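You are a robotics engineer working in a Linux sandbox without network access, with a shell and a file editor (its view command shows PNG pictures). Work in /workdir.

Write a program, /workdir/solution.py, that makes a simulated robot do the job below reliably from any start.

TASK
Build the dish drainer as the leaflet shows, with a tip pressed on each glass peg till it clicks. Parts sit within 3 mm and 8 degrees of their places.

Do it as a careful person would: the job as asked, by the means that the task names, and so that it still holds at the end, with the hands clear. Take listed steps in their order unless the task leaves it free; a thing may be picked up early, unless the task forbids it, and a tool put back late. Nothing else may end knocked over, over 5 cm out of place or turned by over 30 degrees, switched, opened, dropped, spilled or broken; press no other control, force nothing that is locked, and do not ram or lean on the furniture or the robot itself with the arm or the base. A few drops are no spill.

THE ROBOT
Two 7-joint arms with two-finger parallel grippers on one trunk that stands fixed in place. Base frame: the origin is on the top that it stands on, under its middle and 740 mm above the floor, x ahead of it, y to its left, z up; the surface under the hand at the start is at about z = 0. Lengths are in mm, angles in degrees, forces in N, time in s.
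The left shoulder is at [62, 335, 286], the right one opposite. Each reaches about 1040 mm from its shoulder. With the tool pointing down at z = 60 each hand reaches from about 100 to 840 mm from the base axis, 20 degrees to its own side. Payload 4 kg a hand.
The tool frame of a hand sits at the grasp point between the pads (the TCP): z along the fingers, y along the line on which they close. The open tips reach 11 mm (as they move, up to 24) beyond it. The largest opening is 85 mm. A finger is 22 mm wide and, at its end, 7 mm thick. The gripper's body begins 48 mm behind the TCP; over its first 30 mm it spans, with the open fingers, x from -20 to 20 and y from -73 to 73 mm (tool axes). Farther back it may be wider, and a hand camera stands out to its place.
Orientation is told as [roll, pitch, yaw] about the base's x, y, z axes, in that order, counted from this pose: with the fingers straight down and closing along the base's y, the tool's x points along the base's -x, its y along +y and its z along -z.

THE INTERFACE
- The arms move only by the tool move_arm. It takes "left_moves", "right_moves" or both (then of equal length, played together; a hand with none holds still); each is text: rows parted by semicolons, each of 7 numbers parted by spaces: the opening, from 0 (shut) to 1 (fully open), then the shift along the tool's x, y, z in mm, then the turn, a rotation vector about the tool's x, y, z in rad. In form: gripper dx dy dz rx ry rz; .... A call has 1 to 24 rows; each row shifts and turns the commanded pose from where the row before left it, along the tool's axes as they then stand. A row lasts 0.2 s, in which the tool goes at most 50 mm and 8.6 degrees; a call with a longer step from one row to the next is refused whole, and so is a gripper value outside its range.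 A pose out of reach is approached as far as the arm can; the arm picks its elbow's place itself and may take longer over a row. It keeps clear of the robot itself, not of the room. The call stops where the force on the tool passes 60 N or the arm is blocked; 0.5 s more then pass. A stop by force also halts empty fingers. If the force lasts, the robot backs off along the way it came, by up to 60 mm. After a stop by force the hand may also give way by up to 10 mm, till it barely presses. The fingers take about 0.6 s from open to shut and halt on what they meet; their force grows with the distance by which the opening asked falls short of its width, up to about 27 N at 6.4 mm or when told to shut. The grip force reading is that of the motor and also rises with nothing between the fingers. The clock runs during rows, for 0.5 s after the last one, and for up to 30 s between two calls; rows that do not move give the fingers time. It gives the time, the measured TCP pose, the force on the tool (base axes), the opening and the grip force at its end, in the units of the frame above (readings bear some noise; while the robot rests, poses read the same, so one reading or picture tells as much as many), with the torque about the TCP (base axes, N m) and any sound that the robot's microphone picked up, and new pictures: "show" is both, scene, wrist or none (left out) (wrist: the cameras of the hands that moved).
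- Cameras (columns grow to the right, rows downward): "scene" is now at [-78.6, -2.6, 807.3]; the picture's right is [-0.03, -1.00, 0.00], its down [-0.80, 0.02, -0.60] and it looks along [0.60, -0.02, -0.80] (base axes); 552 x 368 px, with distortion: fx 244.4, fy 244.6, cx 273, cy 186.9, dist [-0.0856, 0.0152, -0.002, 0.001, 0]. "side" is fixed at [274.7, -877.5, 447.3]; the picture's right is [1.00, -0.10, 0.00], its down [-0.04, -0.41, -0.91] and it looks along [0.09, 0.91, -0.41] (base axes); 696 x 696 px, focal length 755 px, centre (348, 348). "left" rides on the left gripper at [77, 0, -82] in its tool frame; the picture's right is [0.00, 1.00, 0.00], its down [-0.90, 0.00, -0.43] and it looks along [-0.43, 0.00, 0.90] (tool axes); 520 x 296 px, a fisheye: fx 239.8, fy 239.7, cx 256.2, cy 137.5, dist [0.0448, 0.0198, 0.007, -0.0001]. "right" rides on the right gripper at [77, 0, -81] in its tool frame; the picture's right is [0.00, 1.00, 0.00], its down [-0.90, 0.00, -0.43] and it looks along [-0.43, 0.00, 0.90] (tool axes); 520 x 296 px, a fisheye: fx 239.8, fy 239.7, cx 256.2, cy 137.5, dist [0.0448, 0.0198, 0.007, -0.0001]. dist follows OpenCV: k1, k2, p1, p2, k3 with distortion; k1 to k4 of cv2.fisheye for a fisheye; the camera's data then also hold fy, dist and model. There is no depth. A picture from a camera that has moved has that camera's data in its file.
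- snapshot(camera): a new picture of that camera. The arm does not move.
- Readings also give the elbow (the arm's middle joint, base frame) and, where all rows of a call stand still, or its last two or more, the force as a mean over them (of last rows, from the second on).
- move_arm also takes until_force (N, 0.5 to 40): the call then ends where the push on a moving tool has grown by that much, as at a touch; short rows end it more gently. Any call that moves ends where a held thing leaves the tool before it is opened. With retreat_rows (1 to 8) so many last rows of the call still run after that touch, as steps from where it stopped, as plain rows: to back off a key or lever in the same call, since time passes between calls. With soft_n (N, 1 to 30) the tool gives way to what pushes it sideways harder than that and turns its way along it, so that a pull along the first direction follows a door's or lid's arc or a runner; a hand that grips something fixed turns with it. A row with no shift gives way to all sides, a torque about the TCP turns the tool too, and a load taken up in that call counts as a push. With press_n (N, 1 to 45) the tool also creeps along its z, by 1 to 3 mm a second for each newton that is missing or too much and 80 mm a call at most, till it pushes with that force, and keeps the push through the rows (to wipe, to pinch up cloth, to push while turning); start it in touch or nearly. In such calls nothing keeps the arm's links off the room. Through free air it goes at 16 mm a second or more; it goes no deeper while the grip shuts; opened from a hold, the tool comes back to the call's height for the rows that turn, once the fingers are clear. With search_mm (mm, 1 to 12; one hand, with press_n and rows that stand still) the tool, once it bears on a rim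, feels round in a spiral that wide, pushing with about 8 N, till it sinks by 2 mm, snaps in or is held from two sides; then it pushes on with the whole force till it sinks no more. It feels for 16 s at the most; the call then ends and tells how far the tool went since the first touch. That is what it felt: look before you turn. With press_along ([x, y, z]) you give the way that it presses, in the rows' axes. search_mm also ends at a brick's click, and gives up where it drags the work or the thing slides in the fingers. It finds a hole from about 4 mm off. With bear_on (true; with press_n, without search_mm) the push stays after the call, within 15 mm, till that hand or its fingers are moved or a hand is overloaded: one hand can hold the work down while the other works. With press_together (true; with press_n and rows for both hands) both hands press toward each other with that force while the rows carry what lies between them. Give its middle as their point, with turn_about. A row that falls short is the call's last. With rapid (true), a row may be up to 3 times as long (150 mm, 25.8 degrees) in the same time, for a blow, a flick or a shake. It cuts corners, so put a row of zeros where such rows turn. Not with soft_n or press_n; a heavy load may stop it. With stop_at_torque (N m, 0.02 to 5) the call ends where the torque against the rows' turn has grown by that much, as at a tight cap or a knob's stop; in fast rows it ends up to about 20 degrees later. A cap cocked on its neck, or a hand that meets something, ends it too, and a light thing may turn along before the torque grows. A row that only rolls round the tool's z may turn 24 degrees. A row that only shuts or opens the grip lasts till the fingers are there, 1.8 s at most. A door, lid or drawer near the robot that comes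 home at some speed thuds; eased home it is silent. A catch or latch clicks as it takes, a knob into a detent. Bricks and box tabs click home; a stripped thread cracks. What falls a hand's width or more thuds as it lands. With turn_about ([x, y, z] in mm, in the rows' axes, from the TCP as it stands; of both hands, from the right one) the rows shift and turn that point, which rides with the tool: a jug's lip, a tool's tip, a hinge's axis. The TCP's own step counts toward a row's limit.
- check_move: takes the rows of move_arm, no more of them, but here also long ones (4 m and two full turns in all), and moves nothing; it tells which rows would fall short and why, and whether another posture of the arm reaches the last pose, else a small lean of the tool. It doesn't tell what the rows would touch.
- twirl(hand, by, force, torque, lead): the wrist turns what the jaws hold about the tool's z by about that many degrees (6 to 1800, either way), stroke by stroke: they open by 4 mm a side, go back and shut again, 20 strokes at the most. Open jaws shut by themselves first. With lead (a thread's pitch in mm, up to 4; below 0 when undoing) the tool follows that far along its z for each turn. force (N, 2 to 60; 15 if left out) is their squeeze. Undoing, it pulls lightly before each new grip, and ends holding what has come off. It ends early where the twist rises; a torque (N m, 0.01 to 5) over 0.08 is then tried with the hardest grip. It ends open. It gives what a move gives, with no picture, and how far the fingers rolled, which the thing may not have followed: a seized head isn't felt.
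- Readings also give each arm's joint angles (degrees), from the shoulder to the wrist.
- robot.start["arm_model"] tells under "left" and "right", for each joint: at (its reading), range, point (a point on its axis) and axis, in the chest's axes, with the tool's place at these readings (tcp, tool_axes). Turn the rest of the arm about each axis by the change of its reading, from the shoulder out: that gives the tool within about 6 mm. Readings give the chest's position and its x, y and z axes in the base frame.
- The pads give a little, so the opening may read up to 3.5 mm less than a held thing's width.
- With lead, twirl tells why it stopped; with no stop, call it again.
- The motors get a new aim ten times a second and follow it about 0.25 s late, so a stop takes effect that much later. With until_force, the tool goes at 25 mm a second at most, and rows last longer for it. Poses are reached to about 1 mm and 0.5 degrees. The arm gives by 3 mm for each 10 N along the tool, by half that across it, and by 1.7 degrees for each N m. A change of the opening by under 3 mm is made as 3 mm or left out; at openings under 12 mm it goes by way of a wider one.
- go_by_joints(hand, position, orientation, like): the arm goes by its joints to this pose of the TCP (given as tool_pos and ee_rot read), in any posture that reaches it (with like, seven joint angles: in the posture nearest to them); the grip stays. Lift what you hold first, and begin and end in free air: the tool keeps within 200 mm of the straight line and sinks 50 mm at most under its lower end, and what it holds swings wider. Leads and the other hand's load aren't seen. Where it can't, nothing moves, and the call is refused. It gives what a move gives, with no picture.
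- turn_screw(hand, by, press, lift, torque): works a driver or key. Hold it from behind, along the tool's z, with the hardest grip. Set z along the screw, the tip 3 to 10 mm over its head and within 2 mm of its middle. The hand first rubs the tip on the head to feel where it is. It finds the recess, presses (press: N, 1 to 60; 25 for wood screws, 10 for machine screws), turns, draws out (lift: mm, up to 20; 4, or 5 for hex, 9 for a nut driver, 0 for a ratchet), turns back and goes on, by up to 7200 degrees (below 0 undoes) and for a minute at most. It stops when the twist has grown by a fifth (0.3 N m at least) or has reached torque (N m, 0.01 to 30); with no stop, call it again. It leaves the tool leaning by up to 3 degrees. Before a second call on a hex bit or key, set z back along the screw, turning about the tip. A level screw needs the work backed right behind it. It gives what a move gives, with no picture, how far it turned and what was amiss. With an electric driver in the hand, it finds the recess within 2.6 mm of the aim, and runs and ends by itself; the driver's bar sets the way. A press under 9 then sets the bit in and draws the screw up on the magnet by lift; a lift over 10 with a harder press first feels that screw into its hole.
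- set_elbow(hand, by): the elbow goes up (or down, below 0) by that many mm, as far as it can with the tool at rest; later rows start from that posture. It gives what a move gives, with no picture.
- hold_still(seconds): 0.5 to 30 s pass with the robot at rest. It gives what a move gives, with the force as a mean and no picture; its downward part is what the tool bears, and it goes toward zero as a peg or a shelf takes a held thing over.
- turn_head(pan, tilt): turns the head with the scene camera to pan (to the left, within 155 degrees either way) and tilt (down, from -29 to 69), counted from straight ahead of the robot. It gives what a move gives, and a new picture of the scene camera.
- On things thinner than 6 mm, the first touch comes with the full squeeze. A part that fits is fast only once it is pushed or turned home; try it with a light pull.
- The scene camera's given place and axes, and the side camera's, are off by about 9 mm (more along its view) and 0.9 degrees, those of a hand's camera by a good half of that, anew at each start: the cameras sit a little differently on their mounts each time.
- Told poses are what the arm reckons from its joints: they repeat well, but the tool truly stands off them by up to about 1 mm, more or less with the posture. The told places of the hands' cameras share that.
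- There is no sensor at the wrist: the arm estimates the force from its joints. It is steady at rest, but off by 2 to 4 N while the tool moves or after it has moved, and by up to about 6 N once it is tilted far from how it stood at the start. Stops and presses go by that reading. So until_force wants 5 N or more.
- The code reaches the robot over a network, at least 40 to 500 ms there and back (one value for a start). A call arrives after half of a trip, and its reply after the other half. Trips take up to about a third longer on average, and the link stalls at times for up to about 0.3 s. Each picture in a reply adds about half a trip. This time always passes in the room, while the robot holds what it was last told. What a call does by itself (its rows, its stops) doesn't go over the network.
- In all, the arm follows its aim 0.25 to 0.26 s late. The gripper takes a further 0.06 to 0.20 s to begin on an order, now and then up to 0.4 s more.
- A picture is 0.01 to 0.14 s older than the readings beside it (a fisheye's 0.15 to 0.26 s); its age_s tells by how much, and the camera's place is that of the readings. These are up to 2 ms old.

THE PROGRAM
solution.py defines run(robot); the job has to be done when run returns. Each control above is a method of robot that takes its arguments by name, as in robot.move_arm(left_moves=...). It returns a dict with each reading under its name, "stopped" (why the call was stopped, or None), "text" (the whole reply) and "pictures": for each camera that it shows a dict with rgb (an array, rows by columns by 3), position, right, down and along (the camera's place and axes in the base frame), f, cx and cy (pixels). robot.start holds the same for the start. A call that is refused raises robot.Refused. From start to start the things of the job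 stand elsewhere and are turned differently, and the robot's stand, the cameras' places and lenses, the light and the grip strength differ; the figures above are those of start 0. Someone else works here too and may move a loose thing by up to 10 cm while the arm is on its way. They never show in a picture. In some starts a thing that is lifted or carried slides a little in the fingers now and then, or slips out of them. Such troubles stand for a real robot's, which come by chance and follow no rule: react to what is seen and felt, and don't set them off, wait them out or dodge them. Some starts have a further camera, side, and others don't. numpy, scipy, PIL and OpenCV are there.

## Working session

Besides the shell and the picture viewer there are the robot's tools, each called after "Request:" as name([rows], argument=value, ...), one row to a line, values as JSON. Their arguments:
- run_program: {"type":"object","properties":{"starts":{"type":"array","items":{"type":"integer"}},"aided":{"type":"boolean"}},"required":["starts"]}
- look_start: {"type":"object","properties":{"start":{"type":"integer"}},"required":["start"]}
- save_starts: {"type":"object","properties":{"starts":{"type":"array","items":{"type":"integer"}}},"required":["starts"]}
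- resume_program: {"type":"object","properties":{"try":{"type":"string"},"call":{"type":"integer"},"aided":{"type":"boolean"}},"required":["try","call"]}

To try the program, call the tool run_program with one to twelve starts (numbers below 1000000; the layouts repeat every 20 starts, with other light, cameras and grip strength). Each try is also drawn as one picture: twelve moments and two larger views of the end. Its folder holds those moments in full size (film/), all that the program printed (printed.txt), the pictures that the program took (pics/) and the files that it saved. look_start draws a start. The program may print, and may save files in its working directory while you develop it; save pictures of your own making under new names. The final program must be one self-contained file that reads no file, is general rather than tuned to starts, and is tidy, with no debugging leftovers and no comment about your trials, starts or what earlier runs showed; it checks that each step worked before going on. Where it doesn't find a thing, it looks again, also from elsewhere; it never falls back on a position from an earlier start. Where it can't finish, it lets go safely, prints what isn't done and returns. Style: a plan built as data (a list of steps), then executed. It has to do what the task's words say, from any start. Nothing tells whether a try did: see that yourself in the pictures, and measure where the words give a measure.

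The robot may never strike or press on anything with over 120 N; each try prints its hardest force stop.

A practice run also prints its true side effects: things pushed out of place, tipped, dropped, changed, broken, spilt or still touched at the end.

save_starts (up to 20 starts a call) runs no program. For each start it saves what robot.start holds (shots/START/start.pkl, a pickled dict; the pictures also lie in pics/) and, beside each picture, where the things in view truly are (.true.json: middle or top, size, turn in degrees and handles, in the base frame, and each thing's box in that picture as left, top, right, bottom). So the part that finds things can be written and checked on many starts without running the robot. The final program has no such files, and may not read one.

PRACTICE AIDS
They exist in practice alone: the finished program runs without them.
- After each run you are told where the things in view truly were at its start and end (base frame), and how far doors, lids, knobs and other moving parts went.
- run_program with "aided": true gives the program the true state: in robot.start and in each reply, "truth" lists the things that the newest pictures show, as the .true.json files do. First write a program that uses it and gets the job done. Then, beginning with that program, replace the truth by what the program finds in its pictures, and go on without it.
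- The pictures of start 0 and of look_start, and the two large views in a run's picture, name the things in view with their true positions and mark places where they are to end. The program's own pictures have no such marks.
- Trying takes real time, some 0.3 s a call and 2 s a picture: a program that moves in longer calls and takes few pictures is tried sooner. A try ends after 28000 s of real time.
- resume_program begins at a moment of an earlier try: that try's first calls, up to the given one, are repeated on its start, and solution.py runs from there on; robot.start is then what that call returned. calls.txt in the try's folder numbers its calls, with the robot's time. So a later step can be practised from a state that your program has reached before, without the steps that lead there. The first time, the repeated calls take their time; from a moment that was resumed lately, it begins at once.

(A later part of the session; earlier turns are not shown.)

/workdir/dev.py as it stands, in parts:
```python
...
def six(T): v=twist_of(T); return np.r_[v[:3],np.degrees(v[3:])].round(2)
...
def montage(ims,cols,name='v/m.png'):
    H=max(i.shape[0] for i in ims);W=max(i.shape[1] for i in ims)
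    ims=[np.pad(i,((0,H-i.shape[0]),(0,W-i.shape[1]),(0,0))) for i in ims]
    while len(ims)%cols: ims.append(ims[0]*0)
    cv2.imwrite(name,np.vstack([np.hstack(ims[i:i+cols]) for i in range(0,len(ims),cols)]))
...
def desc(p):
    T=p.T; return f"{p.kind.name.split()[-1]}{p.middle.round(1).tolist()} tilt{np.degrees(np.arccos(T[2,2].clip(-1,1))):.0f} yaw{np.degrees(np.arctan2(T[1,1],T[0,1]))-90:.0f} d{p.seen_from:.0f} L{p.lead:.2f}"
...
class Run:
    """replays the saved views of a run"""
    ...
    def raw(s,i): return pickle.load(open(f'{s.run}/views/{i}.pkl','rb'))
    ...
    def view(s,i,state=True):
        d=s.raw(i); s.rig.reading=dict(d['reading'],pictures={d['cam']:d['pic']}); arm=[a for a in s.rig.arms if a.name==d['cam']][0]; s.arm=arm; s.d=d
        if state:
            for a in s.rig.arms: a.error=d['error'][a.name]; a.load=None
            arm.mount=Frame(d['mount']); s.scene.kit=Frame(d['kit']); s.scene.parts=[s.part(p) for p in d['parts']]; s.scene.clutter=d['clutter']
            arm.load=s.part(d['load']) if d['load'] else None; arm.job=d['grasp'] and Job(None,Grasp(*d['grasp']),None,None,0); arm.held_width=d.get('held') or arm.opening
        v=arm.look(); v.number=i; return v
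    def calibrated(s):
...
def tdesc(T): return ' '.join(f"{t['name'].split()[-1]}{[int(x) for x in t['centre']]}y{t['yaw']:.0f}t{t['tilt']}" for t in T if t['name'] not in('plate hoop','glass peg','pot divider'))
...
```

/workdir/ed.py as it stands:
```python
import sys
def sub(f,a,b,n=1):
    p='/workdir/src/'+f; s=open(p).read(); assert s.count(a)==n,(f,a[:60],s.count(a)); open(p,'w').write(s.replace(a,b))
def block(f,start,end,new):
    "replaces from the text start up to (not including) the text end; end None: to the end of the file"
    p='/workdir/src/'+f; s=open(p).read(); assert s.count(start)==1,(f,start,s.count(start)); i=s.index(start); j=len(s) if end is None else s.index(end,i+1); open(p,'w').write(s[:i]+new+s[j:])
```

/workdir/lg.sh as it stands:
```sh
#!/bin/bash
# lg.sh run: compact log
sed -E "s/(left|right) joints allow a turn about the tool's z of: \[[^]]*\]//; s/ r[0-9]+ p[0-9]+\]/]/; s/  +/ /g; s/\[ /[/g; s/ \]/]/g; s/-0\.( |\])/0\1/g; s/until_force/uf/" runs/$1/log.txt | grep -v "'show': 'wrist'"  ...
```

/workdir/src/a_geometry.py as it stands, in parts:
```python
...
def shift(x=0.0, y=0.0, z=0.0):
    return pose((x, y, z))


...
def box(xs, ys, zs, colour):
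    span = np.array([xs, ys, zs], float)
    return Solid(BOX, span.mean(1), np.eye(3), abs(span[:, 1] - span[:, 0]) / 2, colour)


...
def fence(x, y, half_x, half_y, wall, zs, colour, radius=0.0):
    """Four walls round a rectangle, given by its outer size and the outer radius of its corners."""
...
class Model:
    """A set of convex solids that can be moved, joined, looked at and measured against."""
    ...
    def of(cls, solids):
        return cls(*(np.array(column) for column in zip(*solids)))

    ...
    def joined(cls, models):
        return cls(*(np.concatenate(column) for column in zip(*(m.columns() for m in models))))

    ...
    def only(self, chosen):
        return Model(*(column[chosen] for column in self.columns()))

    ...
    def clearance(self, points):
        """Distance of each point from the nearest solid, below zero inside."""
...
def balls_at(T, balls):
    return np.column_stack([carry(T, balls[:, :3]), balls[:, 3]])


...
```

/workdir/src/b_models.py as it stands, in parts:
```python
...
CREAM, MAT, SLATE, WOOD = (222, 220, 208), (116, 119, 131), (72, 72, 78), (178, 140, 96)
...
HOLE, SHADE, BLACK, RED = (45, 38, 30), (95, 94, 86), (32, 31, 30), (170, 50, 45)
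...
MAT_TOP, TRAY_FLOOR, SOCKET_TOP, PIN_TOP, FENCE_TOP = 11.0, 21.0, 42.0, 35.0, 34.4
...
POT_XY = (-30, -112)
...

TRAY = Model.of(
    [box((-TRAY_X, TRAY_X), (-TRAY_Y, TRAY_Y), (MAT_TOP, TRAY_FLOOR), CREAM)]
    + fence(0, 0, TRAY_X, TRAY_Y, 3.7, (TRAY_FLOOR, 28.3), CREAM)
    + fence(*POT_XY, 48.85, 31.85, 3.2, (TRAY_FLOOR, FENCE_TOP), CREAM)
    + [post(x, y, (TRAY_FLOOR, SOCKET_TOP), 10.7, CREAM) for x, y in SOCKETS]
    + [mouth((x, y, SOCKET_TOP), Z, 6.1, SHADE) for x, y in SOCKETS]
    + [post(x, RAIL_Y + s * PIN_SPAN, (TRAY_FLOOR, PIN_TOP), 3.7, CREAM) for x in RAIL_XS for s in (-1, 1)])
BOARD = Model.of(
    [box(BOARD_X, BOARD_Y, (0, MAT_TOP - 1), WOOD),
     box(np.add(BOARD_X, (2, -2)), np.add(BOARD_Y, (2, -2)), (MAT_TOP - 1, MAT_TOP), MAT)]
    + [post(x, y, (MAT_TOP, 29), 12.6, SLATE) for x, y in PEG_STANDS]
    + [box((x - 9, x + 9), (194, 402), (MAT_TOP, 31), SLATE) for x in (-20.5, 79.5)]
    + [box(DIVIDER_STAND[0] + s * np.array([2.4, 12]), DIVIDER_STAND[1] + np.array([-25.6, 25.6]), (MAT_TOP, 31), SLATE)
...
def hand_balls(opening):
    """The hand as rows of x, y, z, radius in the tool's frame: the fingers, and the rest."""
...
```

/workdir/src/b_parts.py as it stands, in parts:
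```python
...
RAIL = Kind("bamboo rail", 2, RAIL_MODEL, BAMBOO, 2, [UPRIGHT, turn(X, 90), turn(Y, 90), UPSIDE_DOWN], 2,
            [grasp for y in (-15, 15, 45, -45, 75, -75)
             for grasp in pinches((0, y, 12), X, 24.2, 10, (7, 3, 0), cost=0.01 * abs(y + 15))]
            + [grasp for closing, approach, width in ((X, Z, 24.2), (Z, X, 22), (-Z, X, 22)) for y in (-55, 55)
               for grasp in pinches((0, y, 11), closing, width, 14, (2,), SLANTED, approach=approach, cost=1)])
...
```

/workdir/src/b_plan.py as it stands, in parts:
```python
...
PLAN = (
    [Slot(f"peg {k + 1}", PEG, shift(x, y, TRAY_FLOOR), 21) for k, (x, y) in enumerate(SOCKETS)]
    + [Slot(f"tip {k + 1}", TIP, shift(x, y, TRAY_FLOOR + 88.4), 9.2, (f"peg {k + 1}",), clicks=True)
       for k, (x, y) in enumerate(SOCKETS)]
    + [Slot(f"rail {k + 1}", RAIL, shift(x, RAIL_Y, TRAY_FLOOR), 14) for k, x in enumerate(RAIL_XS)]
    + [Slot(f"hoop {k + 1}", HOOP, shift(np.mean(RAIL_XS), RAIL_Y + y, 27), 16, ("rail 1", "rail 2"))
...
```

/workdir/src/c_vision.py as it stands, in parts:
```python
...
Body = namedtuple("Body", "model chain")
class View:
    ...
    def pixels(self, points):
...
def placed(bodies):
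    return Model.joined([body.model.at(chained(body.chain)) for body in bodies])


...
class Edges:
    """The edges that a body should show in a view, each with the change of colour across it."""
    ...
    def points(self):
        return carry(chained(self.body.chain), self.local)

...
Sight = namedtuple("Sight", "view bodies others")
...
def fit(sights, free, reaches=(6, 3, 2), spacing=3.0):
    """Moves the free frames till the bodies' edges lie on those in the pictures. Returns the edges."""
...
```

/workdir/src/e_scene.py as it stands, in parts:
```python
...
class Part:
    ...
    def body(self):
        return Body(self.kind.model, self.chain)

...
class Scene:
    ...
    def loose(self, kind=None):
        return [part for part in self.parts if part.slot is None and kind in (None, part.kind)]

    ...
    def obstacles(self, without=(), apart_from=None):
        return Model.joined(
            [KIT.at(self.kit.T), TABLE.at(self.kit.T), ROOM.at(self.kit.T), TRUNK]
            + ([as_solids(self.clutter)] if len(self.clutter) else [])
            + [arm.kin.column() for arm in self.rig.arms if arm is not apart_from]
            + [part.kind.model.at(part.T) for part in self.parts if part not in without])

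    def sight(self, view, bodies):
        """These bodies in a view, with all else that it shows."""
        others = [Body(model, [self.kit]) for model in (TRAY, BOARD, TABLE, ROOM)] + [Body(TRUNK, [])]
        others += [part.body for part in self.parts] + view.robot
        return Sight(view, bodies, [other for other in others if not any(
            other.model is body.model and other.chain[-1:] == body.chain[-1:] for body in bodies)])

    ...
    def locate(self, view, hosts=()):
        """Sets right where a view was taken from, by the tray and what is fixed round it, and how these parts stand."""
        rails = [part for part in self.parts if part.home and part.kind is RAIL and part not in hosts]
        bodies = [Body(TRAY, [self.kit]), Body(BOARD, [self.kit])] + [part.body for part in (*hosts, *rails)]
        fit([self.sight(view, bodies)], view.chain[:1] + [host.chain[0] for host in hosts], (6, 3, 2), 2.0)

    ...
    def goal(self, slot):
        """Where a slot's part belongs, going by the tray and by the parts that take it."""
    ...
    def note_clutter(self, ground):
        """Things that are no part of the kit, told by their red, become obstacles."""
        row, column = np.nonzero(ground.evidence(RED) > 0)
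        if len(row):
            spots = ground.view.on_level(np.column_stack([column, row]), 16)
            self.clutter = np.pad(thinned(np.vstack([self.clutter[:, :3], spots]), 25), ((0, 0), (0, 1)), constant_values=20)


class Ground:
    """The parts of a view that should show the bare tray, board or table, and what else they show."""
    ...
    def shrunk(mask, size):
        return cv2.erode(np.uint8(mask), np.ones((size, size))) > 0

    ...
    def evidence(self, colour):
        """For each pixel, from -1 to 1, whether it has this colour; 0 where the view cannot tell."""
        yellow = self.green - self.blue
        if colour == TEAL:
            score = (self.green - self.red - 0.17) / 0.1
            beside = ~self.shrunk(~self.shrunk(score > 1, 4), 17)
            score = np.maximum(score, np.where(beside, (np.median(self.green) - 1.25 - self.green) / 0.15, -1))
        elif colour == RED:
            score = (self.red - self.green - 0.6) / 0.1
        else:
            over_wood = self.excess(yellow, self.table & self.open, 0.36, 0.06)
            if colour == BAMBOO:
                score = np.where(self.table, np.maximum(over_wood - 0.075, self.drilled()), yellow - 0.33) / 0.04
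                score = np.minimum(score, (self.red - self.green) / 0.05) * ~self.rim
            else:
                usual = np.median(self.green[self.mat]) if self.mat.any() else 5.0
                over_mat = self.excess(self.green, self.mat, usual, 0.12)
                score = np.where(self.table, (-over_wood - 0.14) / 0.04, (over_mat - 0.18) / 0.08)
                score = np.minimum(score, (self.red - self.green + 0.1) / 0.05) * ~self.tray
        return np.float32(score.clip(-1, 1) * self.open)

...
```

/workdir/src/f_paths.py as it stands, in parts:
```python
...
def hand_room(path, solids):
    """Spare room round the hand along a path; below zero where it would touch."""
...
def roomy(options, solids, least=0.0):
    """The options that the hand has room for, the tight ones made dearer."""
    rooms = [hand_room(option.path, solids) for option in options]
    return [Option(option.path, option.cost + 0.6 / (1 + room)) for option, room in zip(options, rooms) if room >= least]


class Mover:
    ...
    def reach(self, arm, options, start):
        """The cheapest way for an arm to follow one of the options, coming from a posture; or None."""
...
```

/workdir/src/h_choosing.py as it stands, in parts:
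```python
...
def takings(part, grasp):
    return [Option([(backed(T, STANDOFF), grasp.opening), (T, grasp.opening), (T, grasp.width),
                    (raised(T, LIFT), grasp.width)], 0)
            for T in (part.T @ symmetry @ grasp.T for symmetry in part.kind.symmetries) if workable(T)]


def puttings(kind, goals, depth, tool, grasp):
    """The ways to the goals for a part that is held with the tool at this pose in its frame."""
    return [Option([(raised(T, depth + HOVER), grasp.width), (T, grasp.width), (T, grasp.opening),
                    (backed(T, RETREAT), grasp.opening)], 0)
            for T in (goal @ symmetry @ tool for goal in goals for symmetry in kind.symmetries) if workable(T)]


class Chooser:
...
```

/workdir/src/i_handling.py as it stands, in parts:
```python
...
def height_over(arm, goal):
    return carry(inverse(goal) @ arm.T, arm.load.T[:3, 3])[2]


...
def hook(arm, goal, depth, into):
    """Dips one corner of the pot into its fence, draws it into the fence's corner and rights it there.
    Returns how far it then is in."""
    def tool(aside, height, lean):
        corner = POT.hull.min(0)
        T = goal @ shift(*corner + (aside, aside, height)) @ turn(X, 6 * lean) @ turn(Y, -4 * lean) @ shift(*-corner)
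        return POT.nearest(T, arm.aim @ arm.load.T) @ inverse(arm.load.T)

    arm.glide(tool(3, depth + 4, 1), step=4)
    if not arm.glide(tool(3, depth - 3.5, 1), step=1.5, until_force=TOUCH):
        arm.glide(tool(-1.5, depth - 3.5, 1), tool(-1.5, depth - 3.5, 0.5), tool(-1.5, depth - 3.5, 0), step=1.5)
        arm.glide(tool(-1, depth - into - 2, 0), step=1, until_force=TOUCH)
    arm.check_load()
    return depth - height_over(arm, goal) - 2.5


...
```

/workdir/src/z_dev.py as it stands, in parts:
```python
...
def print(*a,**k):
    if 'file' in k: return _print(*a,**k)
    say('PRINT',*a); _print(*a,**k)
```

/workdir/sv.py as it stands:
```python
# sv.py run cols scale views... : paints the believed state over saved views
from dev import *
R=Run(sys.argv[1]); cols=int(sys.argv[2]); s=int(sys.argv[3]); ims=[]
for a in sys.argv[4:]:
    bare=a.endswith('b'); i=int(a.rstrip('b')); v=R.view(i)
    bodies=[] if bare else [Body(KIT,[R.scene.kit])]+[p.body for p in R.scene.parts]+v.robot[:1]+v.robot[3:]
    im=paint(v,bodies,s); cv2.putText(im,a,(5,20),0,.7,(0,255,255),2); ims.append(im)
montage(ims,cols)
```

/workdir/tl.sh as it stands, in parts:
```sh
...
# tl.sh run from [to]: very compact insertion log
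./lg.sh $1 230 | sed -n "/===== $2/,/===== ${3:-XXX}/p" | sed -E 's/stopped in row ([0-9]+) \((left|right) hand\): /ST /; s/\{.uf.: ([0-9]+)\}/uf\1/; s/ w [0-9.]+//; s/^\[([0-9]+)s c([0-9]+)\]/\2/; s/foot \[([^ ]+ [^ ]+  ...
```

```bash
cd /workdir && ./lg.sh 014_start28 160 | sed -E 's/ w [0-9.]+//; s/stopped in row.*/ST/; s/^\[[0-9]+s //' | grep -v "mv [0-9]* {} foot \[[^ ]* [^ ]* 1[89]"
```

```text
c1] align 0 load [0 0 0. -0.1 0 0] tool [0.3 -0.4 -0.4] ok 0.82 TRUE[-0.5 0.1 0.4]
c1] OFFSET (0, 0)
c2] mv 2 {} foot [2.7 2.5 22.9 5.8 -3.9 -0.1] F [-0.6 -3. -0.5]
c3] mv 5 {'uf': 7} foot [3. 2.9 16.4 6.3 -4.1 -0.1] F [-1.1 -1.3 -0.6]
c4] mv 13 {} foot [-0.5 -0.9 9.1 0.2 -0.2 0.1] F [0.4 0.6 -3.5]
c5] mv 5 {'uf': 7} foot [-0.5 -0.8 5.7 0.2 0 0.1] F [0.3 1.4 0.5]
c6] mv 8 {'uf': 9} foot [-0.5 -0.8 0.4 -0.1 -0.1 0.1] F [0.1 0.2 0.3] ST
c6] IN 5.197146256665997 True
c7] align 1 load [0. 0 -0.1 -0.2 0. -0.1] tool [0.3 0 0.2] ok 0.81 TRUE[-0.3 -0.6 0.8]
c9] align 2 load [0 0. 0.1 0.4 0 0.1] tool [0.5 -0.2 0.1] ok 0.83 TRUE[-1.4 0.6 0.7]
c9] OFFSET (1.3, 1.3)
c10] mv 3 {} foot [1.7 0.5 23.3 5.6 -4. -0.5] F [0.8 1.2 -0.6]
c11] mv 5 {'uf': 7} foot [1.2 1.2 15.2 6.1 -3.9 -0.1] F [-1.1 -3. -0.2]
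c12] mv 13 {} foot [-1.5 -0.8 9.5 0.7 -0.3 -0.2] F [2.5 0.5 -1.3]
c13] mv 5 {'uf': 7} foot [-1.6 -0.9 4.9 -0.2 0.3 -0.2] F [1.4 1. 0.1]
c14] mv 8 {'uf': 9} foot [-1.6 -1.3 0.7 0 0 -0.5] F [-0.9 1.8 1.5] ST
c14] IN 6.015853416857874 True
c15] align 3 load [0.1 0 0 -0.3 -0.4 0] tool [0.4 -1.2 -0.2] ok 0.79 TRUE[-1.4 0.8 0.4]
c17] align 4 load [0 0.1 0.1 0.5 0 0.1] tool [0.2 -0.4 0.3] ok 0.78 TRUE[-1.6 1.2 0.8]
c17] OFFSET (-1.3, 1.3)
c18] mv 2 {} foot [3.9 1.2 23. 5.7 -3.6 -0.4] F [0.6 -1.4 -0.2]
c19] mv 5 {'uf': 7} foot [4.6 1.4 15.6 6. -4.2 -0.3] F [0.5 -1.2 -1.3]
c20] mv 13 {} foot [0.9 -0.2 14.2 0.8 -0.7 -0.2] F [-4. 5. 8.1]
c21] mv 9 {'uf': 7} foot [0.1 -0.3 14.5 0.4 -0.2 -0.2] F [-2.3 -0.1 1.6] ST
c21] IN -3.614724223616241 False
c22] align 5 load [0.1 0. -0.2 0.2 0.2 0] tool [0.2 2.4 0.1] ok 0.80 TRUE[-1.8 1.7 1.1]
c24] align 6 load [0 0 0. -0.1 -0.1 0.] tool [-0.4 -0.1 0.4] ok 0.80 TRUE[-1.4 1.7 0.4]
c24] OFFSET (1.3, -1.3)
c25] mv 2 {} foot [2. 3.9 22.9 6.3 -4.3 -0.2] F [-1.2 -2.8 0.6]
c26] mv 5 {'uf': 7} foot [1.8 3.6 15.3 5.7 -4.1 -0.2] F [-0.5 -3.8 -1.1]
c27] mv 13 {} foot [-1.8 0.4 10. 0.2 -0.1 -0.2] F [3. -0.7 0.8]
c28] mv 5 {'uf': 7} foot [-1.6 0.3 5.4 -0.2 -0.3 0.1] F [3.9 -1. -1.4]
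c29] mv 8 {'uf': 9} foot [-1.6 0.5 0.4 -0.2 -0.1 0] F [2.5 -0.1 0.2] ST
c29] IN 5.546298710233751 True
c30] align 7 load [-0.1 -0.1 0.1 -0.6 -0.1 0] tool [0.3 0 0.1] ok 0.79 TRUE[-1.1 0.5 0.7]
c32] align 8 load [0. 0. 0. 0.4 0. 0.1] tool [0.4 -0.2 0.2] ok 0.77 TRUE[-1.2 1.5 0.8]
c32] OFFSET (-1.3, -1.3)
c33] mv 2 {} foot [4.4 3.4 22.8 5.8 -3.8 0.2] F [-1.5 -1.5 -0.6]
c34] mv 5 {'uf': 7} foot [4.7 4.4 16.2 6.2 -4. -0.3] F [-0.3 -0.8 0.1]
c35] mv 13 {} foot [1.3 -0.2 14. -0.1 -0.4 -0.3] F [0.5 1.2 5.5]
c36] mv 9 {'uf': 7} foot [1. -0.2 14.2 -0.1 -0.2 -0.4] F [-0.2 -1.1 1.3] ST
c36] IN -3.2485451208594665 False
c37] align 9 load [0.1 0. -0.2 0.1 0.2 0] tool [-0.1 0 -0.2] ok 0.78 TRUE[-1.7 1.1 1.1]
c39] align 10 load [0 0 0.1 0.1 -0.1 0.] tool [-0.2 -0.2 0.5] ok 0.80 TRUE[-1.2 1.7 1.3]
c39] OFFSET (0, 2)
c40] mv 3 {} foot [2.5 0.4 23.3 6. -4. -0.1] F [0.6 -1.3 -1.5]
c41] mv 5 {'uf': 7} foot [2.3 0.7 15. 6.1 -3.9 -0.1] F [-1. -0.1 -3.1]
c42] mv 13 {} foot [-1.5 0 8.7 0.8 0 -0.5] F [0.2 3.2 -0.7]
c43] mv 5 {'uf': 7} foot [-1. 0 4.9 0.8 0.3 -0.4] F [-0.6 6.7 0.]
c44] mv 8 {'uf': 9} foot [-1. -0.3 1. 0.2 0 -0.5] F [-1.2 -0.6 -0.4] ST
c44] IN 6.00166007060785 True
c45] align 11 load [0 0 0.1 -0.3 -0.4 0] tool [0.1 -0.3 0.1] ok 0.79 TRUE[-1.5 1.9 0.3]
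c47] align 12 load [0.1 0. -0.1 0.4 0.1 0.] tool [0.3 -0.3 0] ok 0.80 TRUE[-2. 2.1 1.2]
c47] OFFSET (2, 0)
c48] mv 2 {} foot [0.3 2. 23.5 5.9 -4. -0.2] F [1.6 0.1 -3.3]
c49] mv 6 {'uf': 7} foot [0.7 2.6 16.6 6.3 -4.1 -0.3] F [1.2 -2.2 -1.5]
c50] mv 13 {} foot [-1.5 0.3 9.6 0.3 -0.3 -0.3] F [3.1 -1.6 -0.4]
c51] mv 5 {'uf': 7} foot [-1.5 0.6 5.6 0.4 -0.3 0.] F [4.2 3.8 2.1]
c52] mv 8 {'uf': 9} foot [-1.4 0.3 0.7 -0.2 -0.2 -0.1] F [-0.5 -1.9 0.9] ST
c52] IN 5.2677180132035435 True
c53] align 13 load [0 0 0 -0.4 0. 0] tool [0 0 0.3] ok 0.73 TRUE[-2. 1.4 1.]
c54] mv 5 {} foot [-1.6 0.8 20.1 -0.6 -0.2 0.1] F [1.3 -1.5 -1.8]
c55] align 14 load [0 0. 0.1 0.2 -0.1 0.1] tool [0.3 0.2 0.2] ok 0.78 TRUE[-2. 2.3 1.3]
c55] OFFSET (0, -2)
c56] mv 2 {} foot [2.3 3.6 23.7 6. -3.9 0.] F [-0.3 -0.5 -2.]
c57] mv 6 {'uf': 7} foot [3. 3.8 15.8 5.9 -4.1 -0.3] F [0.2 -2.2 -1.7]
c58] mv 13 {} foot [-1.3 0. 9.5 0.1 -0.3 -0.1] F [1.2 -1.7 -0.3]
c59] mv 5 {'uf': 7} foot [-0.9 -0.1 5.4 -0.2 -0.1 -0.2] F [-2.3 -0.6 -1.5]
c60] mv 8 {'uf': 9} foot [-0.8 0.2 0.8 -0.3 -0.1 -0.3] F [-0.3 -0.5 -0.5] ST
c60] IN 5.548868844136971 True
c61] align 15 load [-0.1 0 0.1 -0.1 -0.1 0.] tool [-0.2 0.2 0.4] ok 0.80 TRUE[-1.4 1.4 0.9]
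c63] align 16 load [0.2 0 -0.4 -0.1 0.4 -0.1] tool [0.1 -0.5 -0.1] ok 0.79 TRUE[-2.3 1.9 1.]
c63] OFFSET (-2, 0)
c64] mv 2 {} foot [4.5 2.8 22.7 6. -3.9 -0.5] F [0.5 -2.6 -2.2]
c65] mv 5 {'uf': 7} foot [4.6 2.6 16. 6. -3.8 0.] F [-1.7 0. -0.6]
c66] mv 13 {} foot [1.6 -0.8 15.4 0.2 -0.5 -0.4] F [-1.6 2.2 7.]
c67] mv 11 {'uf': 7} foot [0.6 -1.8 15.5 -0.2 -0.3 0.] F [0.1 -1.8 0.] ST
c67] IN -4.616033428762455 False
c68] align 17 load [-0.2 0. 0.3 0.4 -0.3 0.1] tool [0.1 -0.3 0.2] ok 0.79 TRUE[-1.8 2.2 1.5]
```

```bash
cd /workdir && export OMP_NUM_THREADS=1 OPENBLAS_NUM_THREADS=1; python3 - <<'E'
from ed import *
sub('e_scene.py','''by the tray and what is fixed round it, and how these parts stand."""''','''by the tray and its rails, and how these parts stand in it."""''')
sub('e_scene.py','''[Body(TRAY, [self.kit]), Body(BOARD, [self.kit])] + [part.body for part in (*hosts, *rails)]''','''[Body(TRAY, [self.kit])] + [part.body for part in (*hosts, *rails)]''')
sub('i_handling.py','''    return depth - height_over(arm, goal) - 2.5''','''    return depth - height_over(arm, goal)''')
E
cat > t31.py <<'E'
from dev import *
for run,views in (('012_start22',(53,54,55,56,58,67,68)),('012_start28',(54,55,56,57,68,69)),('012_start21',(50,51,52,56)),('012_start25',(52,53))):
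    R=Run(run); print(run)
    for i in views:
        out=[]
        for variant in (0,1):
            v=R.view(i); sc=R.scene; told=R.arm.told
            bodies=[Body(TRAY,[sc.kit])]+[p.body for p in sc.parts if p.slot and p.kind is RAIL]
            if variant==1: bodies+=[Body(BOARD,[sc.kit])]
            g=fit([sc.sight(v,bodies)],v.chain[:1],(6,3,2),2.0)
            out.append(f"{(v.chain[0].T-told)[:3,3].round(1)}")
        print(i,*out,sep=' | ')
E
python3 t31.py
cat > t33.py <<'E'
from dev import *
R=Run('012_start27'); v=R.view(17); sc=R.scene; mv=R.mover; ch=Chooser(R.rig,sc,mv)
print(tdesc(R.truth), six(sc.kit.T))
slot=[s for s in PLAN if s.name=='rail 1'][0]
for part in sc.loose(RAIL):
    print(desc(part)); solids=sc.obstacles(without=[part]); n=0
    for g in RAIL.grasps:
        takes=takings(part,g); t2=roomy(takes,solids); puts=roomy(puttings(RAIL,[sc.goal(slot)],14,g.T,g),solids)
        if t2:
            r=[mv.reach(a,t2,a.joints) is not None for a in R.rig.arms]; n+=1
            if n<14: print('  ',six(g.T).round(),len(takes),len(t2),len(puts),r)
    print('roomy',n,'rooms',[round(hand_room(t.path,solids),1) for g in RAIL.grasps[:12] for t in takings(part,g)])
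E
python3 t33.py
```

```text
012_start22
53 | [-1.   0.7  0.3] | [0.7 0.3 0.3]
54 | [-1.1  1.   0.4] | [0.5 0.5 0.4]
55 | [-1.2  1.   0.5] | [0.6 0.4 0.4]
56 | [-1.2  1.2  0.5] | [0.7 0.6 0.3]
58 | [-1.1  1.1  0.4] | [0.5 0.5 0.1]
67 | [-0.2  0.8  0.3] | [0.5 0.6 0.3]
68 | [-1.7  1.1  0.3] | [0.7 0.5 0.2]
012_start28
54 | [ 0.1 -0.  -0.6] | [0.7 0.4 0.2]
55 | [-0.1 -0.1 -0.4] | [0.3 0.1 0.1]
56 | [ 0.6 -0.2 -0.3] | [0.8 0.1 0.2]
57 | [ 0.2 -0.  -0.6] | [0.4 0.4 0.1]
68 | [-1.7  0.4 -0.6] | [0.2 0.3 0.1]
69 | [-2.   0.7 -0.6] | [0.2 0.4 0.1]
012_start21
50 | [0.8 0.6 0.4] | [0.7 0.5 0.1]
51 | [-0.6  1.3  0.2] | [0.5 0.6 0.1]
52 | [-1.2  1.3  0.1] | [0.4 0.6 0.2]
56 | [-1.7  1.4  0.1] | [0.1 0.6 0. ]
012_start25
52 | [ 0.5  0.2 -0.1] | [0.8 0.3 0.1]
53 | [0.4 0.1 0.1] | [0.8 0.1 0.3]
rail[196, 384, 22]y-84t0 rail[247, 433, 22]y-89t0 pot[240, -378, 47]y-35t9 tip[104, 143, 10]y-47t0 [335.91  61.27  -0.02   0.02   0.04  -0.06]
rail[195.7, 384.7, 22.3] tilt0 yaw6 d188 L0.09
roomy 0 rooms [np.float64(-8.8), np.float64(-10.6), np.float64(-8.8), np.float64(-10.6), np.float64(-8.9), np.float64(-10.7), np.float64(-8.9), np.float64(-10.7), np.float64(-10.6), np.float64(-8.8), np.float64(-9.0), np.float64(-8.2), np.float64(-8.8), np.float64(-10.6), np.float64(-8.9), np.float64(-10.7), np.float64(-8.8), np.float64(-10.6), np.float64(-10.6), np.float64(-8.8), np.float64(-9.0), np.float64(-8.2), np.float64(-8.9), np.float64(-10.7)]
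rail[246.8, 433.7, 22.2] tilt0 yaw1 d201 L0.43
roomy 0 rooms [np.float64(-5.7), np.float64(-6.0), np.float64(-5.6), np.float64(-6.0), np.float64(-5.7), np.float64(-6.1), np.float64(-5.7), np.float64(-6.1), np.float64(-6.0), np.float64(-5.7), np.float64(-5.9), np.float64(-2.9), np.float64(-5.6), np.float64(-5.9), np.float64(-5.6), np.float64(-6.2), np.float64(-5.7), np.float64(-6.2), np.float64(-6.0), np.float64(-5.6), np.float64(-5.9), np.float64(-2.9), np.float64(-5.7), np.float64(-6.3)]
```

```bash
cd /workdir && export OMP_NUM_THREADS=1 OPENBLAS_NUM_THREADS=1; grep -n "def ball_gap" -A14 src/a_geometry.py; grep -n "def clearance" -A22 src/a_geometry.py; cat >> t33.py <<'E'
print(sc.clutter)
for part in sc.loose(RAIL):
    solids=sc.obstacles(without=[part])
    for g in RAIL.grasps[:3]:
        for t in takings(part,g):
            T,o=t.path[1]; b=balls_at(T,np.vstack(hand_balls(o))); c=solids.clearance(b[:,:3])-b[:,3]; k=c.argmin(); print(six(g.T).round(),c[k].round(1),b[k].round(),np.vstack(hand_balls(o))[k].round())
E
python3 t33.py | tail -22; python3 sv.py 012_start27 2 2 16 17
```

```text
203:def ball_gap(balls, solids):
204-    """The least room between balls (x, y, z, radius) and a model."""
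205-    low, high = balls[:, :3].min(0), balls[:, :3].max(0)
206-    size = np.einsum("nab,nb->na", abs(solids.axes), solids.half) + 110
207-    near = solids.only(((solids.centre + size > low) & (solids.centre - size < high)).all(1))
208-    return (near.clearance(balls[:, :3]) - balls[:, 3]).min() if len(near.kind) else 60.0
209-
210-
211-def balls_at(T, balls):
212-    return np.column_stack([carry(T, balls[:, :3]), balls[:, 3]])
213-
214-
215-def as_solids(balls):
216-    return Model.of([ball(b[:3], (b[3],) * 3, UNKNOWN) for b in balls if b[3] > 8])
193:    def clearance(self, points):
194-        """Distance of each point from the nearest solid, below zero inside."""
195-        q = abs(np.einsum("nab,pna->pnb", self.axes, points[:, None] - self.centre))
196-        round_ = self.kind != BOX
197-        q[:, round_, 0] = np.hypot(q[:, round_, 0], q[:, round_, 1])
198-        q[:, round_, 1] = -1e3
199-        q -= self.half
200-        return (np.linalg.norm(np.maximum(q, 0), axis=2) + np.minimum(q.max(2), 0)).min(1)
201-
202-
203-def ball_gap(balls, solids):
204-    """The least room between balls (x, y, z, radius) and a model."""
205-    low, high = balls[:, :3].min(0), balls[:, :3].max(0)
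206-    size = np.einsum("nab,nb->na", abs(solids.axes), solids.half) + 110
207-    near = solids.only(((solids.centre + size > low) & (solids.centre - size < high)).all(1))
208-    return (near.clearance(balls[:, :3]) - balls[:, 3]).min() if len(near.kind) else 60.0
209-
210-
211-def balls_at(T, balls):
212-    return np.column_stack([carry(T, balls[:, :3]), balls[:, 3]])
213-
214-
215-def as_solids(balls):
 [ 386.62 -490.18   16.     20.  ]
 [ 372.33 -481.71   16.     20.  ]
 [ 388.94 -537.61   16.     20.  ]
 [ 410.64 -513.2    16.     20.  ]
 [ 402.06 -490.19   16.     20.  ]
 [ 407.87 -486.73   16.     20.  ]
 [ 404.68 -462.07   16.     20.  ]
 [ 412.74 -515.21   16.     20.  ]
 [ 432.88 -490.82   16.     20.  ]
 [ 429.6  -487.47   16.     20.  ]]
[  0. -15.  29. 127. 127.   0.] -8.1 [177. 368.  27.   4.] [  0. -21.  13.   4.]
[  0. -15.  29. 127. 127.   0.] -9.9 [174. 397.  27.   4.] [ 0. 21. 13.  4.]
[  0. -15.  33. 127. 127.   0.] -8.1 [177. 368.  31.   4.] [  0. -21.  13.   4.]
[  0. -15.  33. 127. 127.   0.] -9.9 [174. 397.  25.   4.] [ 0. 21. 19.  4.]
[   0.  -19.   28. -119. -119.  -16.] -8.2 [177. 367.  27.   4.] [  0. -21.  13.   4.]
[   0.  -19.   28. -119. -119.  -16.] -10.0 [173. 398.  27.   4.] [ 0. 21. 13.  4.]
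[  0. -15.  29. 127. 127.   0.] -5.0 [226. 418.  20.   4.] [  0. -21.  19.   4.]
[  0. -15.  29. 127. 127.   0.] -5.3 [226. 456.  20.   4.] [-7. 21. 19.  4.]
[  0. -15.  33. 127. 127.   0.] -4.9 [226. 418.  24.   4.] [  0. -21.  19.   4.]
[  0. -15.  33. 127. 127.   0.] -5.3 [226. 456.  24.   4.] [-7. 21. 19.  4.]
[   0.  -19.   28. -119. -119.  -16.] -5.0 [226. 419.  21.   4.] [  0. -21.  19.   4.]
[   0.  -19.   28. -119. -119.  -16.] -5.4 [226. 455.  19.   4.] [-7. 21. 19.  4.]
```

```bash
cd /workdir && export OMP_NUM_THREADS=1 OPENBLAS_NUM_THREADS=1; cat > t34.py <<'E'
from dev import *
ims=[]
for run in sorted(glob.glob('runs/012_*')):
    R=Run(run); last=np.zeros((0,4)); print(run[-2:],end=' ')
    for i in range(8,R.n):
        c=R.raw(i)['clutter']
        new=[p for p in c if not len(last) or np.linalg.norm(last-p,axis=1).min()>45]
        if new: print(f'v{i-1}',len(new),np.array(new)[[0,-1],:2].round().tolist(),end='; ')
        last=c
    print()
R=Run('012_start27')
for i in range(8,16):
    v=R.view(i); g=Ground(v,placed(R.scene.sight(v,[]).others)); e=g.evidence(RED)>0
    if e.any():
        im=v.rgb[:,:,::-1].copy(); im2=im.copy(); im2[e]=(255,255,0); ims+=[im[::-1,::-1],im2[::-1,::-1]]; print(i,e.sum(),np.percentile((g.red-g.green)[e],[10,50,90]),np.median(v.rgb[e],0))
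montage(ims[:12],4)
E
python3 t34.py
```

```text
20 v8 52 [[252.0, -598.0], [472.0, -637.0]]; 
21 v7 1 [[192.0, 85.0], [192.0, 85.0]]; 
22 v7 2 [[180.0, 198.0], [232.0, 224.0]]; v9 3 [[2.0, 218.0], [116.0, 197.0]]; 
23 v7 1 [[171.0, 519.0], [171.0, 519.0]]; v8 25 [[312.0, -240.0], [480.0, -296.0]]; 
25 v7 2 [[281.0, 175.0], [287.0, 229.0]]; v9 1 [[45.0, 209.0], [45.0, 209.0]]; v10 34 [[286.0, -639.0], [477.0, -608.0]]; v11 3 [[259.0, -713.0], [277.0, -689.0]]; v17 1 [[158.0, 185.0], [158.0, 185.0]]; 
27 v8 13 [[237.0, -474.0], [430.0, -487.0]]; v9 14 [[187.0, 400.0], [242.0, 519.0]]; v15 3 [[301.0, -538.0], [389.0, -538.0]]; 
28 
30 v7 2 [[283.0, 74.0], [283.0, 95.0]]; v8 6 [[72.0, 121.0], [200.0, 196.0]]; v9 38 [[237.0, -738.0], [370.0, -776.0]]; 
31 v8 3 [[235.0, 304.0], [249.0, 402.0]]; 
33 v9 11 [[262.0, -614.0], [331.0, -537.0]]; 
34 v8 1 [[321.0, 551.0], [321.0, 551.0]]; v13 36 [[253.0, -337.0], [464.0, -334.0]]; 
36 v8 2 [[287.0, 449.0], [291.0, 416.0]]; v9 3 [[182.0, 141.0], [173.0, 205.0]]; 
8 451 [0.63 0.83 1.05] [157.  57.  44.]
9 64 [0.62 0.69 0.86] [26.5  7.   0. ]
15 456 [0.64 0.78 1.15] [70. 25. 15.]
```

View /workdir/v/m.png

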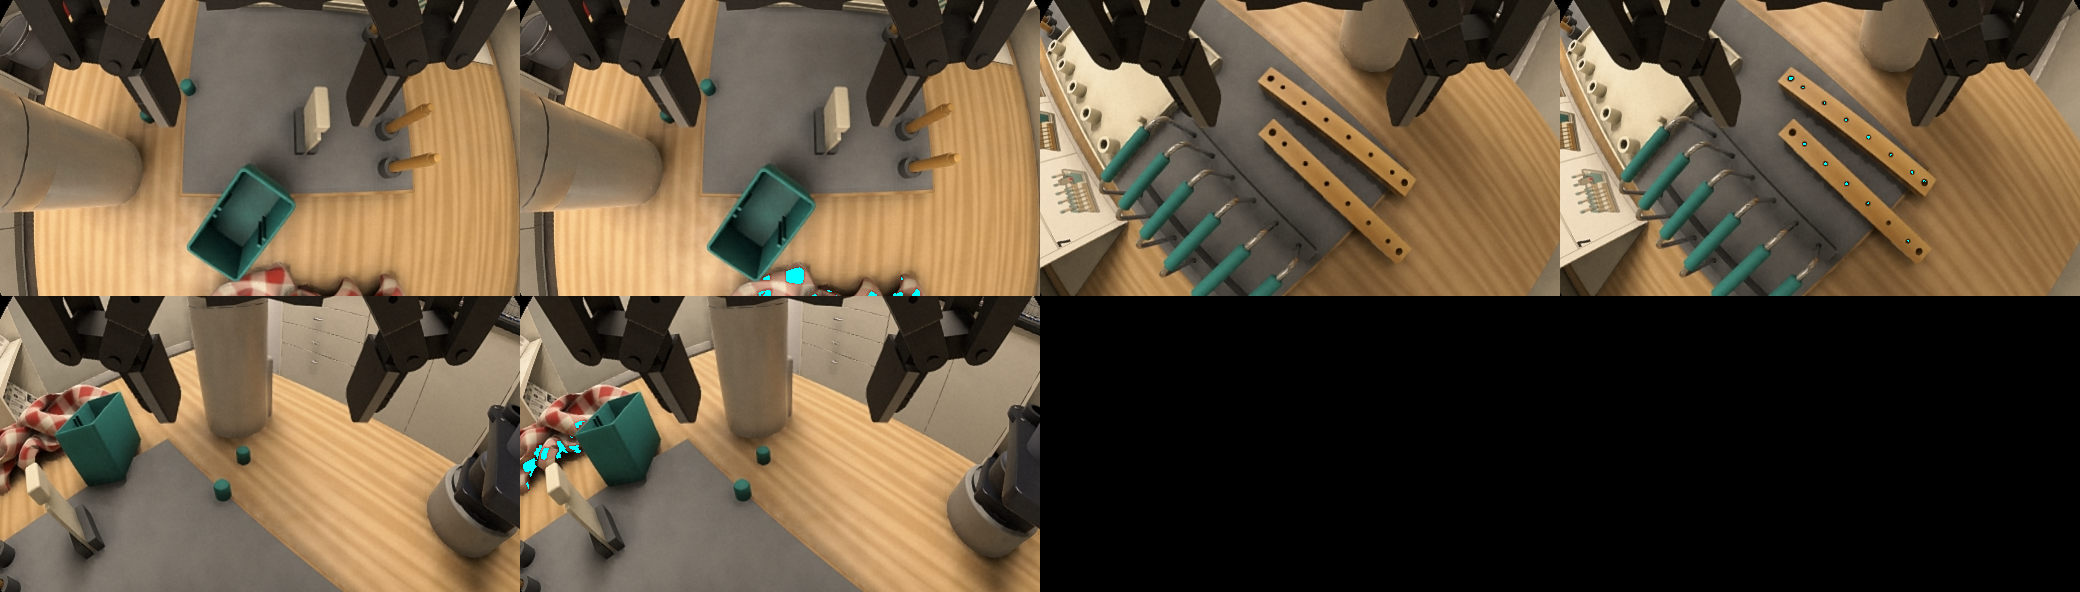

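```bash
cd /workdir && export OMP_NUM_THREADS=1 OPENBLAS_NUM_THREADS=1; python3 - <<'E'
from ed import *
sub('e_scene.py','''            score = (self.red - self.green - 0.6) / 0.1
''','''            score = np.minimum(self.red - self.green - 0.6, self.red - cv2.blur(self.red, (15, 15)) + 0.4) / 0.1
''')
sub('e_scene.py','''np.nonzero(ground.evidence(RED) > 0)''','''np.nonzero(ground.shrunk(ground.evidence(RED) > 0, 3))''')
E
cat > t34.py <<'E'
from dev import *
for run in sorted(glob.glob('runs/012_*')):
    R=Run(run); print(run[-2:],end=' '); R.calibrated()
    for i in range(0,18):
        v=R.view(i,i>=8); R.scene.clutter=np.zeros((0,4)); R.scene.note_clutter(Ground(v,placed(R.scene.sight(v,[]).others))); c=R.scene.clutter
        if len(c): print(f'v{i}',len(c),c[:,:2].mean(0).round(),end='; ')
    print()
E
python3 t34.py
cat > t31.py <<'E'
from dev import *
old=Edges.search
def search(s,reach):
    old(s,reach)
    if MODE and s.body.model is TRAY:
        grey=abs(s.change@np.ones(3))/3**.5>0.96; f,w,c=s.found,s.weight,s.change; pix=s.view.pixels(s.points())
        s.change=-c; old(s,reach); s.change=c
        use=grey&(s.weight>0.3)&((np.linalg.norm(s.found-pix,axis=1)<np.linalg.norm(f-pix,axis=1))|(w<0.3))
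        s.found=np.where(use[:,None],s.found,f); s.weight=np.where(use,s.weight,w)
Edges.search=search
keep=~((abs(TRAY.centre[:,0]-POT_XY[0])<50)&(abs(TRAY.centre[:,1]-POT_XY[1])<33)); print(keep.sum(),len(keep))
A,B=TRAY.only(keep),TRAY.only(~keep)
for run,views in (('012_start22',(53,54,55,56,58,67,68)),('012_start28',(54,55,56,57,68,69)),('012_start21',(50,51,52,56)),('012_start25',(52,53))):
    R=Run(run); print(run)
    for i in views:
        out=[]
        for variant in (0,1,2):
            v=R.view(i); sc=R.scene; told=R.arm.told; MODE=variant==2
            v.chain[0].T=v.chain[0].expected=shift(0.6,0.4,0.2)@told
            bodies=[Body(TRAY,[sc.kit])]+[p.body for p in sc.parts if p.slot and p.kind is RAIL]
            if variant==0: bodies+=[Body(BOARD,[sc.kit])]
            S=sc.sight(v,bodies)
            if variant==1: S=Sight(v,[Body(A,[sc.kit])]+bodies[1:],S.others+[Body(B,[sc.kit])])
            g=fit([S],v.chain[:1],(6,3,2),2.0)
            out.append(f"{(v.chain[0].T-told)[:3,3].round(1)}")
        print(i,*out,sep=' | ')
E
python3 t31.py
```

```text
20 v8 41 [ 358. -585.]; 
21 
22 
23 v8 14 [ 407. -328.]; 
25 v10 18 [ 359. -600.]; v11 20 [ 295. -622.]; 
27 v8 7 [ 343. -476.]; v15 10 [ 350. -503.]; 
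28 
30 v9 35 [ 312. -736.]; 
31 v17 2 [ 321. -510.]; 
33 v9 8 [ 287. -581.]; v14 9 [ 470. -606.]; 
34 v13 30 [ 345. -310.]; 
36 
19 23
012_start22
53 | [0.8 0.3 0.3] | [0.6 0.4 0.3] | [0.7 0.3 0.3]
54 | [0.6 0.6 0.4] | [0.4 0.5 0.3] | [0.4 0.5 0.3]
55 | [0.7 0.4 0.4] | [0.7 0.4 0.5] | [0.6 0.4 0.4]
56 | [0.8 0.5 0.3] | [0.7 0.5 0.2] | [0.7 0.5 0.2]
58 | [0.6 0.4 0.1] | [0.6 0.4 0.1] | [0.5 0.4 0. ]
67 | [0.7 0.5 0.4] | [0.6 0.4 0.2] | [0.4 0.5 0.2]
68 | [1.  0.3 0.2] | [1.1 0.3 0.3] | [0.9 0.4 0.3]
012_start28
54 | [0.7 0.4 0.3] | [ 0.2  0.1 -0.4] | [ 0.2  0.1 -0.4]
55 | [0.2 0.1 0.1] | [-0.1 -0.  -0.2] | [ 0.  -0.1 -0.3]
56 | [0.7 0.1 0.2] | [ 0.5 -0.1 -0.1] | [ 0.5 -0.1 -0.2]
57 | [0.4 0.5 0.1] | [ 0.2  0.2 -0.4] | [ 0.2  0.2 -0.4]
68 | [0.5 0.3 0.2] | [ 0.1 -0.1 -0.4] | [ 0.2 -0.1 -0.4]
69 | [0.4 0.3 0.2] | [ 0.2  0.  -0.3] | [ 0.1  0.1 -0.4]
012_start21
50 | [0.6 0.5 0.1] | [0.5 0.6 0.3] | [0.4 0.6 0.2]
51 | [0.4 0.6 0.1] | [0.3 0.8 0.2] | [0.3 0.8 0.2]
52 | [0.4 0.6 0.2] | [0.2 0.7 0.2] | [0.2 0.6 0.2]
56 | [0.2 0.5 0. ] | [0.3 0.5 0.1] | [0.2 0.5 0.1]
012_start25
52 | [0.8 0.3 0.1] | [0.5 0.3 0.1] | [0.5 0.4 0.1]
53 | [0.7 0.1 0.3] | [0.5 0.2 0.2] | [0.4 0.3 0.2]
```

```bash
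cd /workdir && export OMP_NUM_THREADS=1 OPENBLAS_NUM_THREADS=1; python3 - <<'E'
from ed import *
sub('b_models.py','''TRAY = Model.of(
    [box(''','''UNFENCED_TRAY = Model.of(
    [box(''')
sub('b_models.py','''    + fence(*POT_XY, 48.85, 31.85, 3.2, (TRAY_FLOOR, FENCE_TOP), CREAM)
''','')
sub('b_models.py','''BOARD = Model.of(''','''TRAY = Model.joined([UNFENCED_TRAY, Model.of(fence(*POT_XY, 48.85, 31.85, 3.2, (TRAY_FLOOR, FENCE_TOP), CREAM))])
BOARD = Model.of(''')
E
cat > t32.py <<'E'
from dev import *
import re,collections
res=collections.defaultdict(list)
for run in ('012_start22','012_start28','012_start21','012_start25','012_start31','012_start34','012_start20'):
    R=Run(run); cur=None; todo=[]
    for l in open(R.run+'/log.txt'):
        m=re.search(r'===== (\w+)',l)
        if m: cur=m[1]; n=0
        m=re.search(r'align (\d+)',l)
        if m:
            n+=1
            if n==2: todo.append((cur,int(m[1])))
    for kind,i in todo:
        out=[]
        for M in (TRAY,UNFENCED_TRAY):
            v=R.view(i); sc=R.scene; told=R.arm.told
            g=fit([sc.sight(v,[Body(M,[sc.kit])])],v.chain[:1],(6,3,2),2.0)
            out.append((v.chain[0].T-told)[:3,3])
        res[kind].append(out[1]-out[0])
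for k,v in res.items(): print(k,len(v),np.mean(v,0),np.std(v,0),abs(np.array(v)).max(0))
E
python3 t32.py
```

```text
rail 8 [ 0.   -0.01  0.  ] [0.01 0.01 0.02] [0.03 0.03 0.05]
hoop 24 [-0.02  0.   -0.02] [0.04 0.06 0.05] [0.1  0.1  0.16]
pot 4 [ 0.36 -0.04 -0.05] [0.4  0.06 0.06] [0.84 0.09 0.1 ]
divider 2 [ 0.09  0.62 -0.07] [0.02 0.31 0.06] [0.11 0.93 0.12]
peg 15 [-0.01 -0.03 -0.01] [0.03 0.04 0.04] [0.07 0.12 0.08]
tip 13 [-0.02 -0.03  0.  ] [0.04 0.05 0.04] [0.11 0.1  0.13]
```

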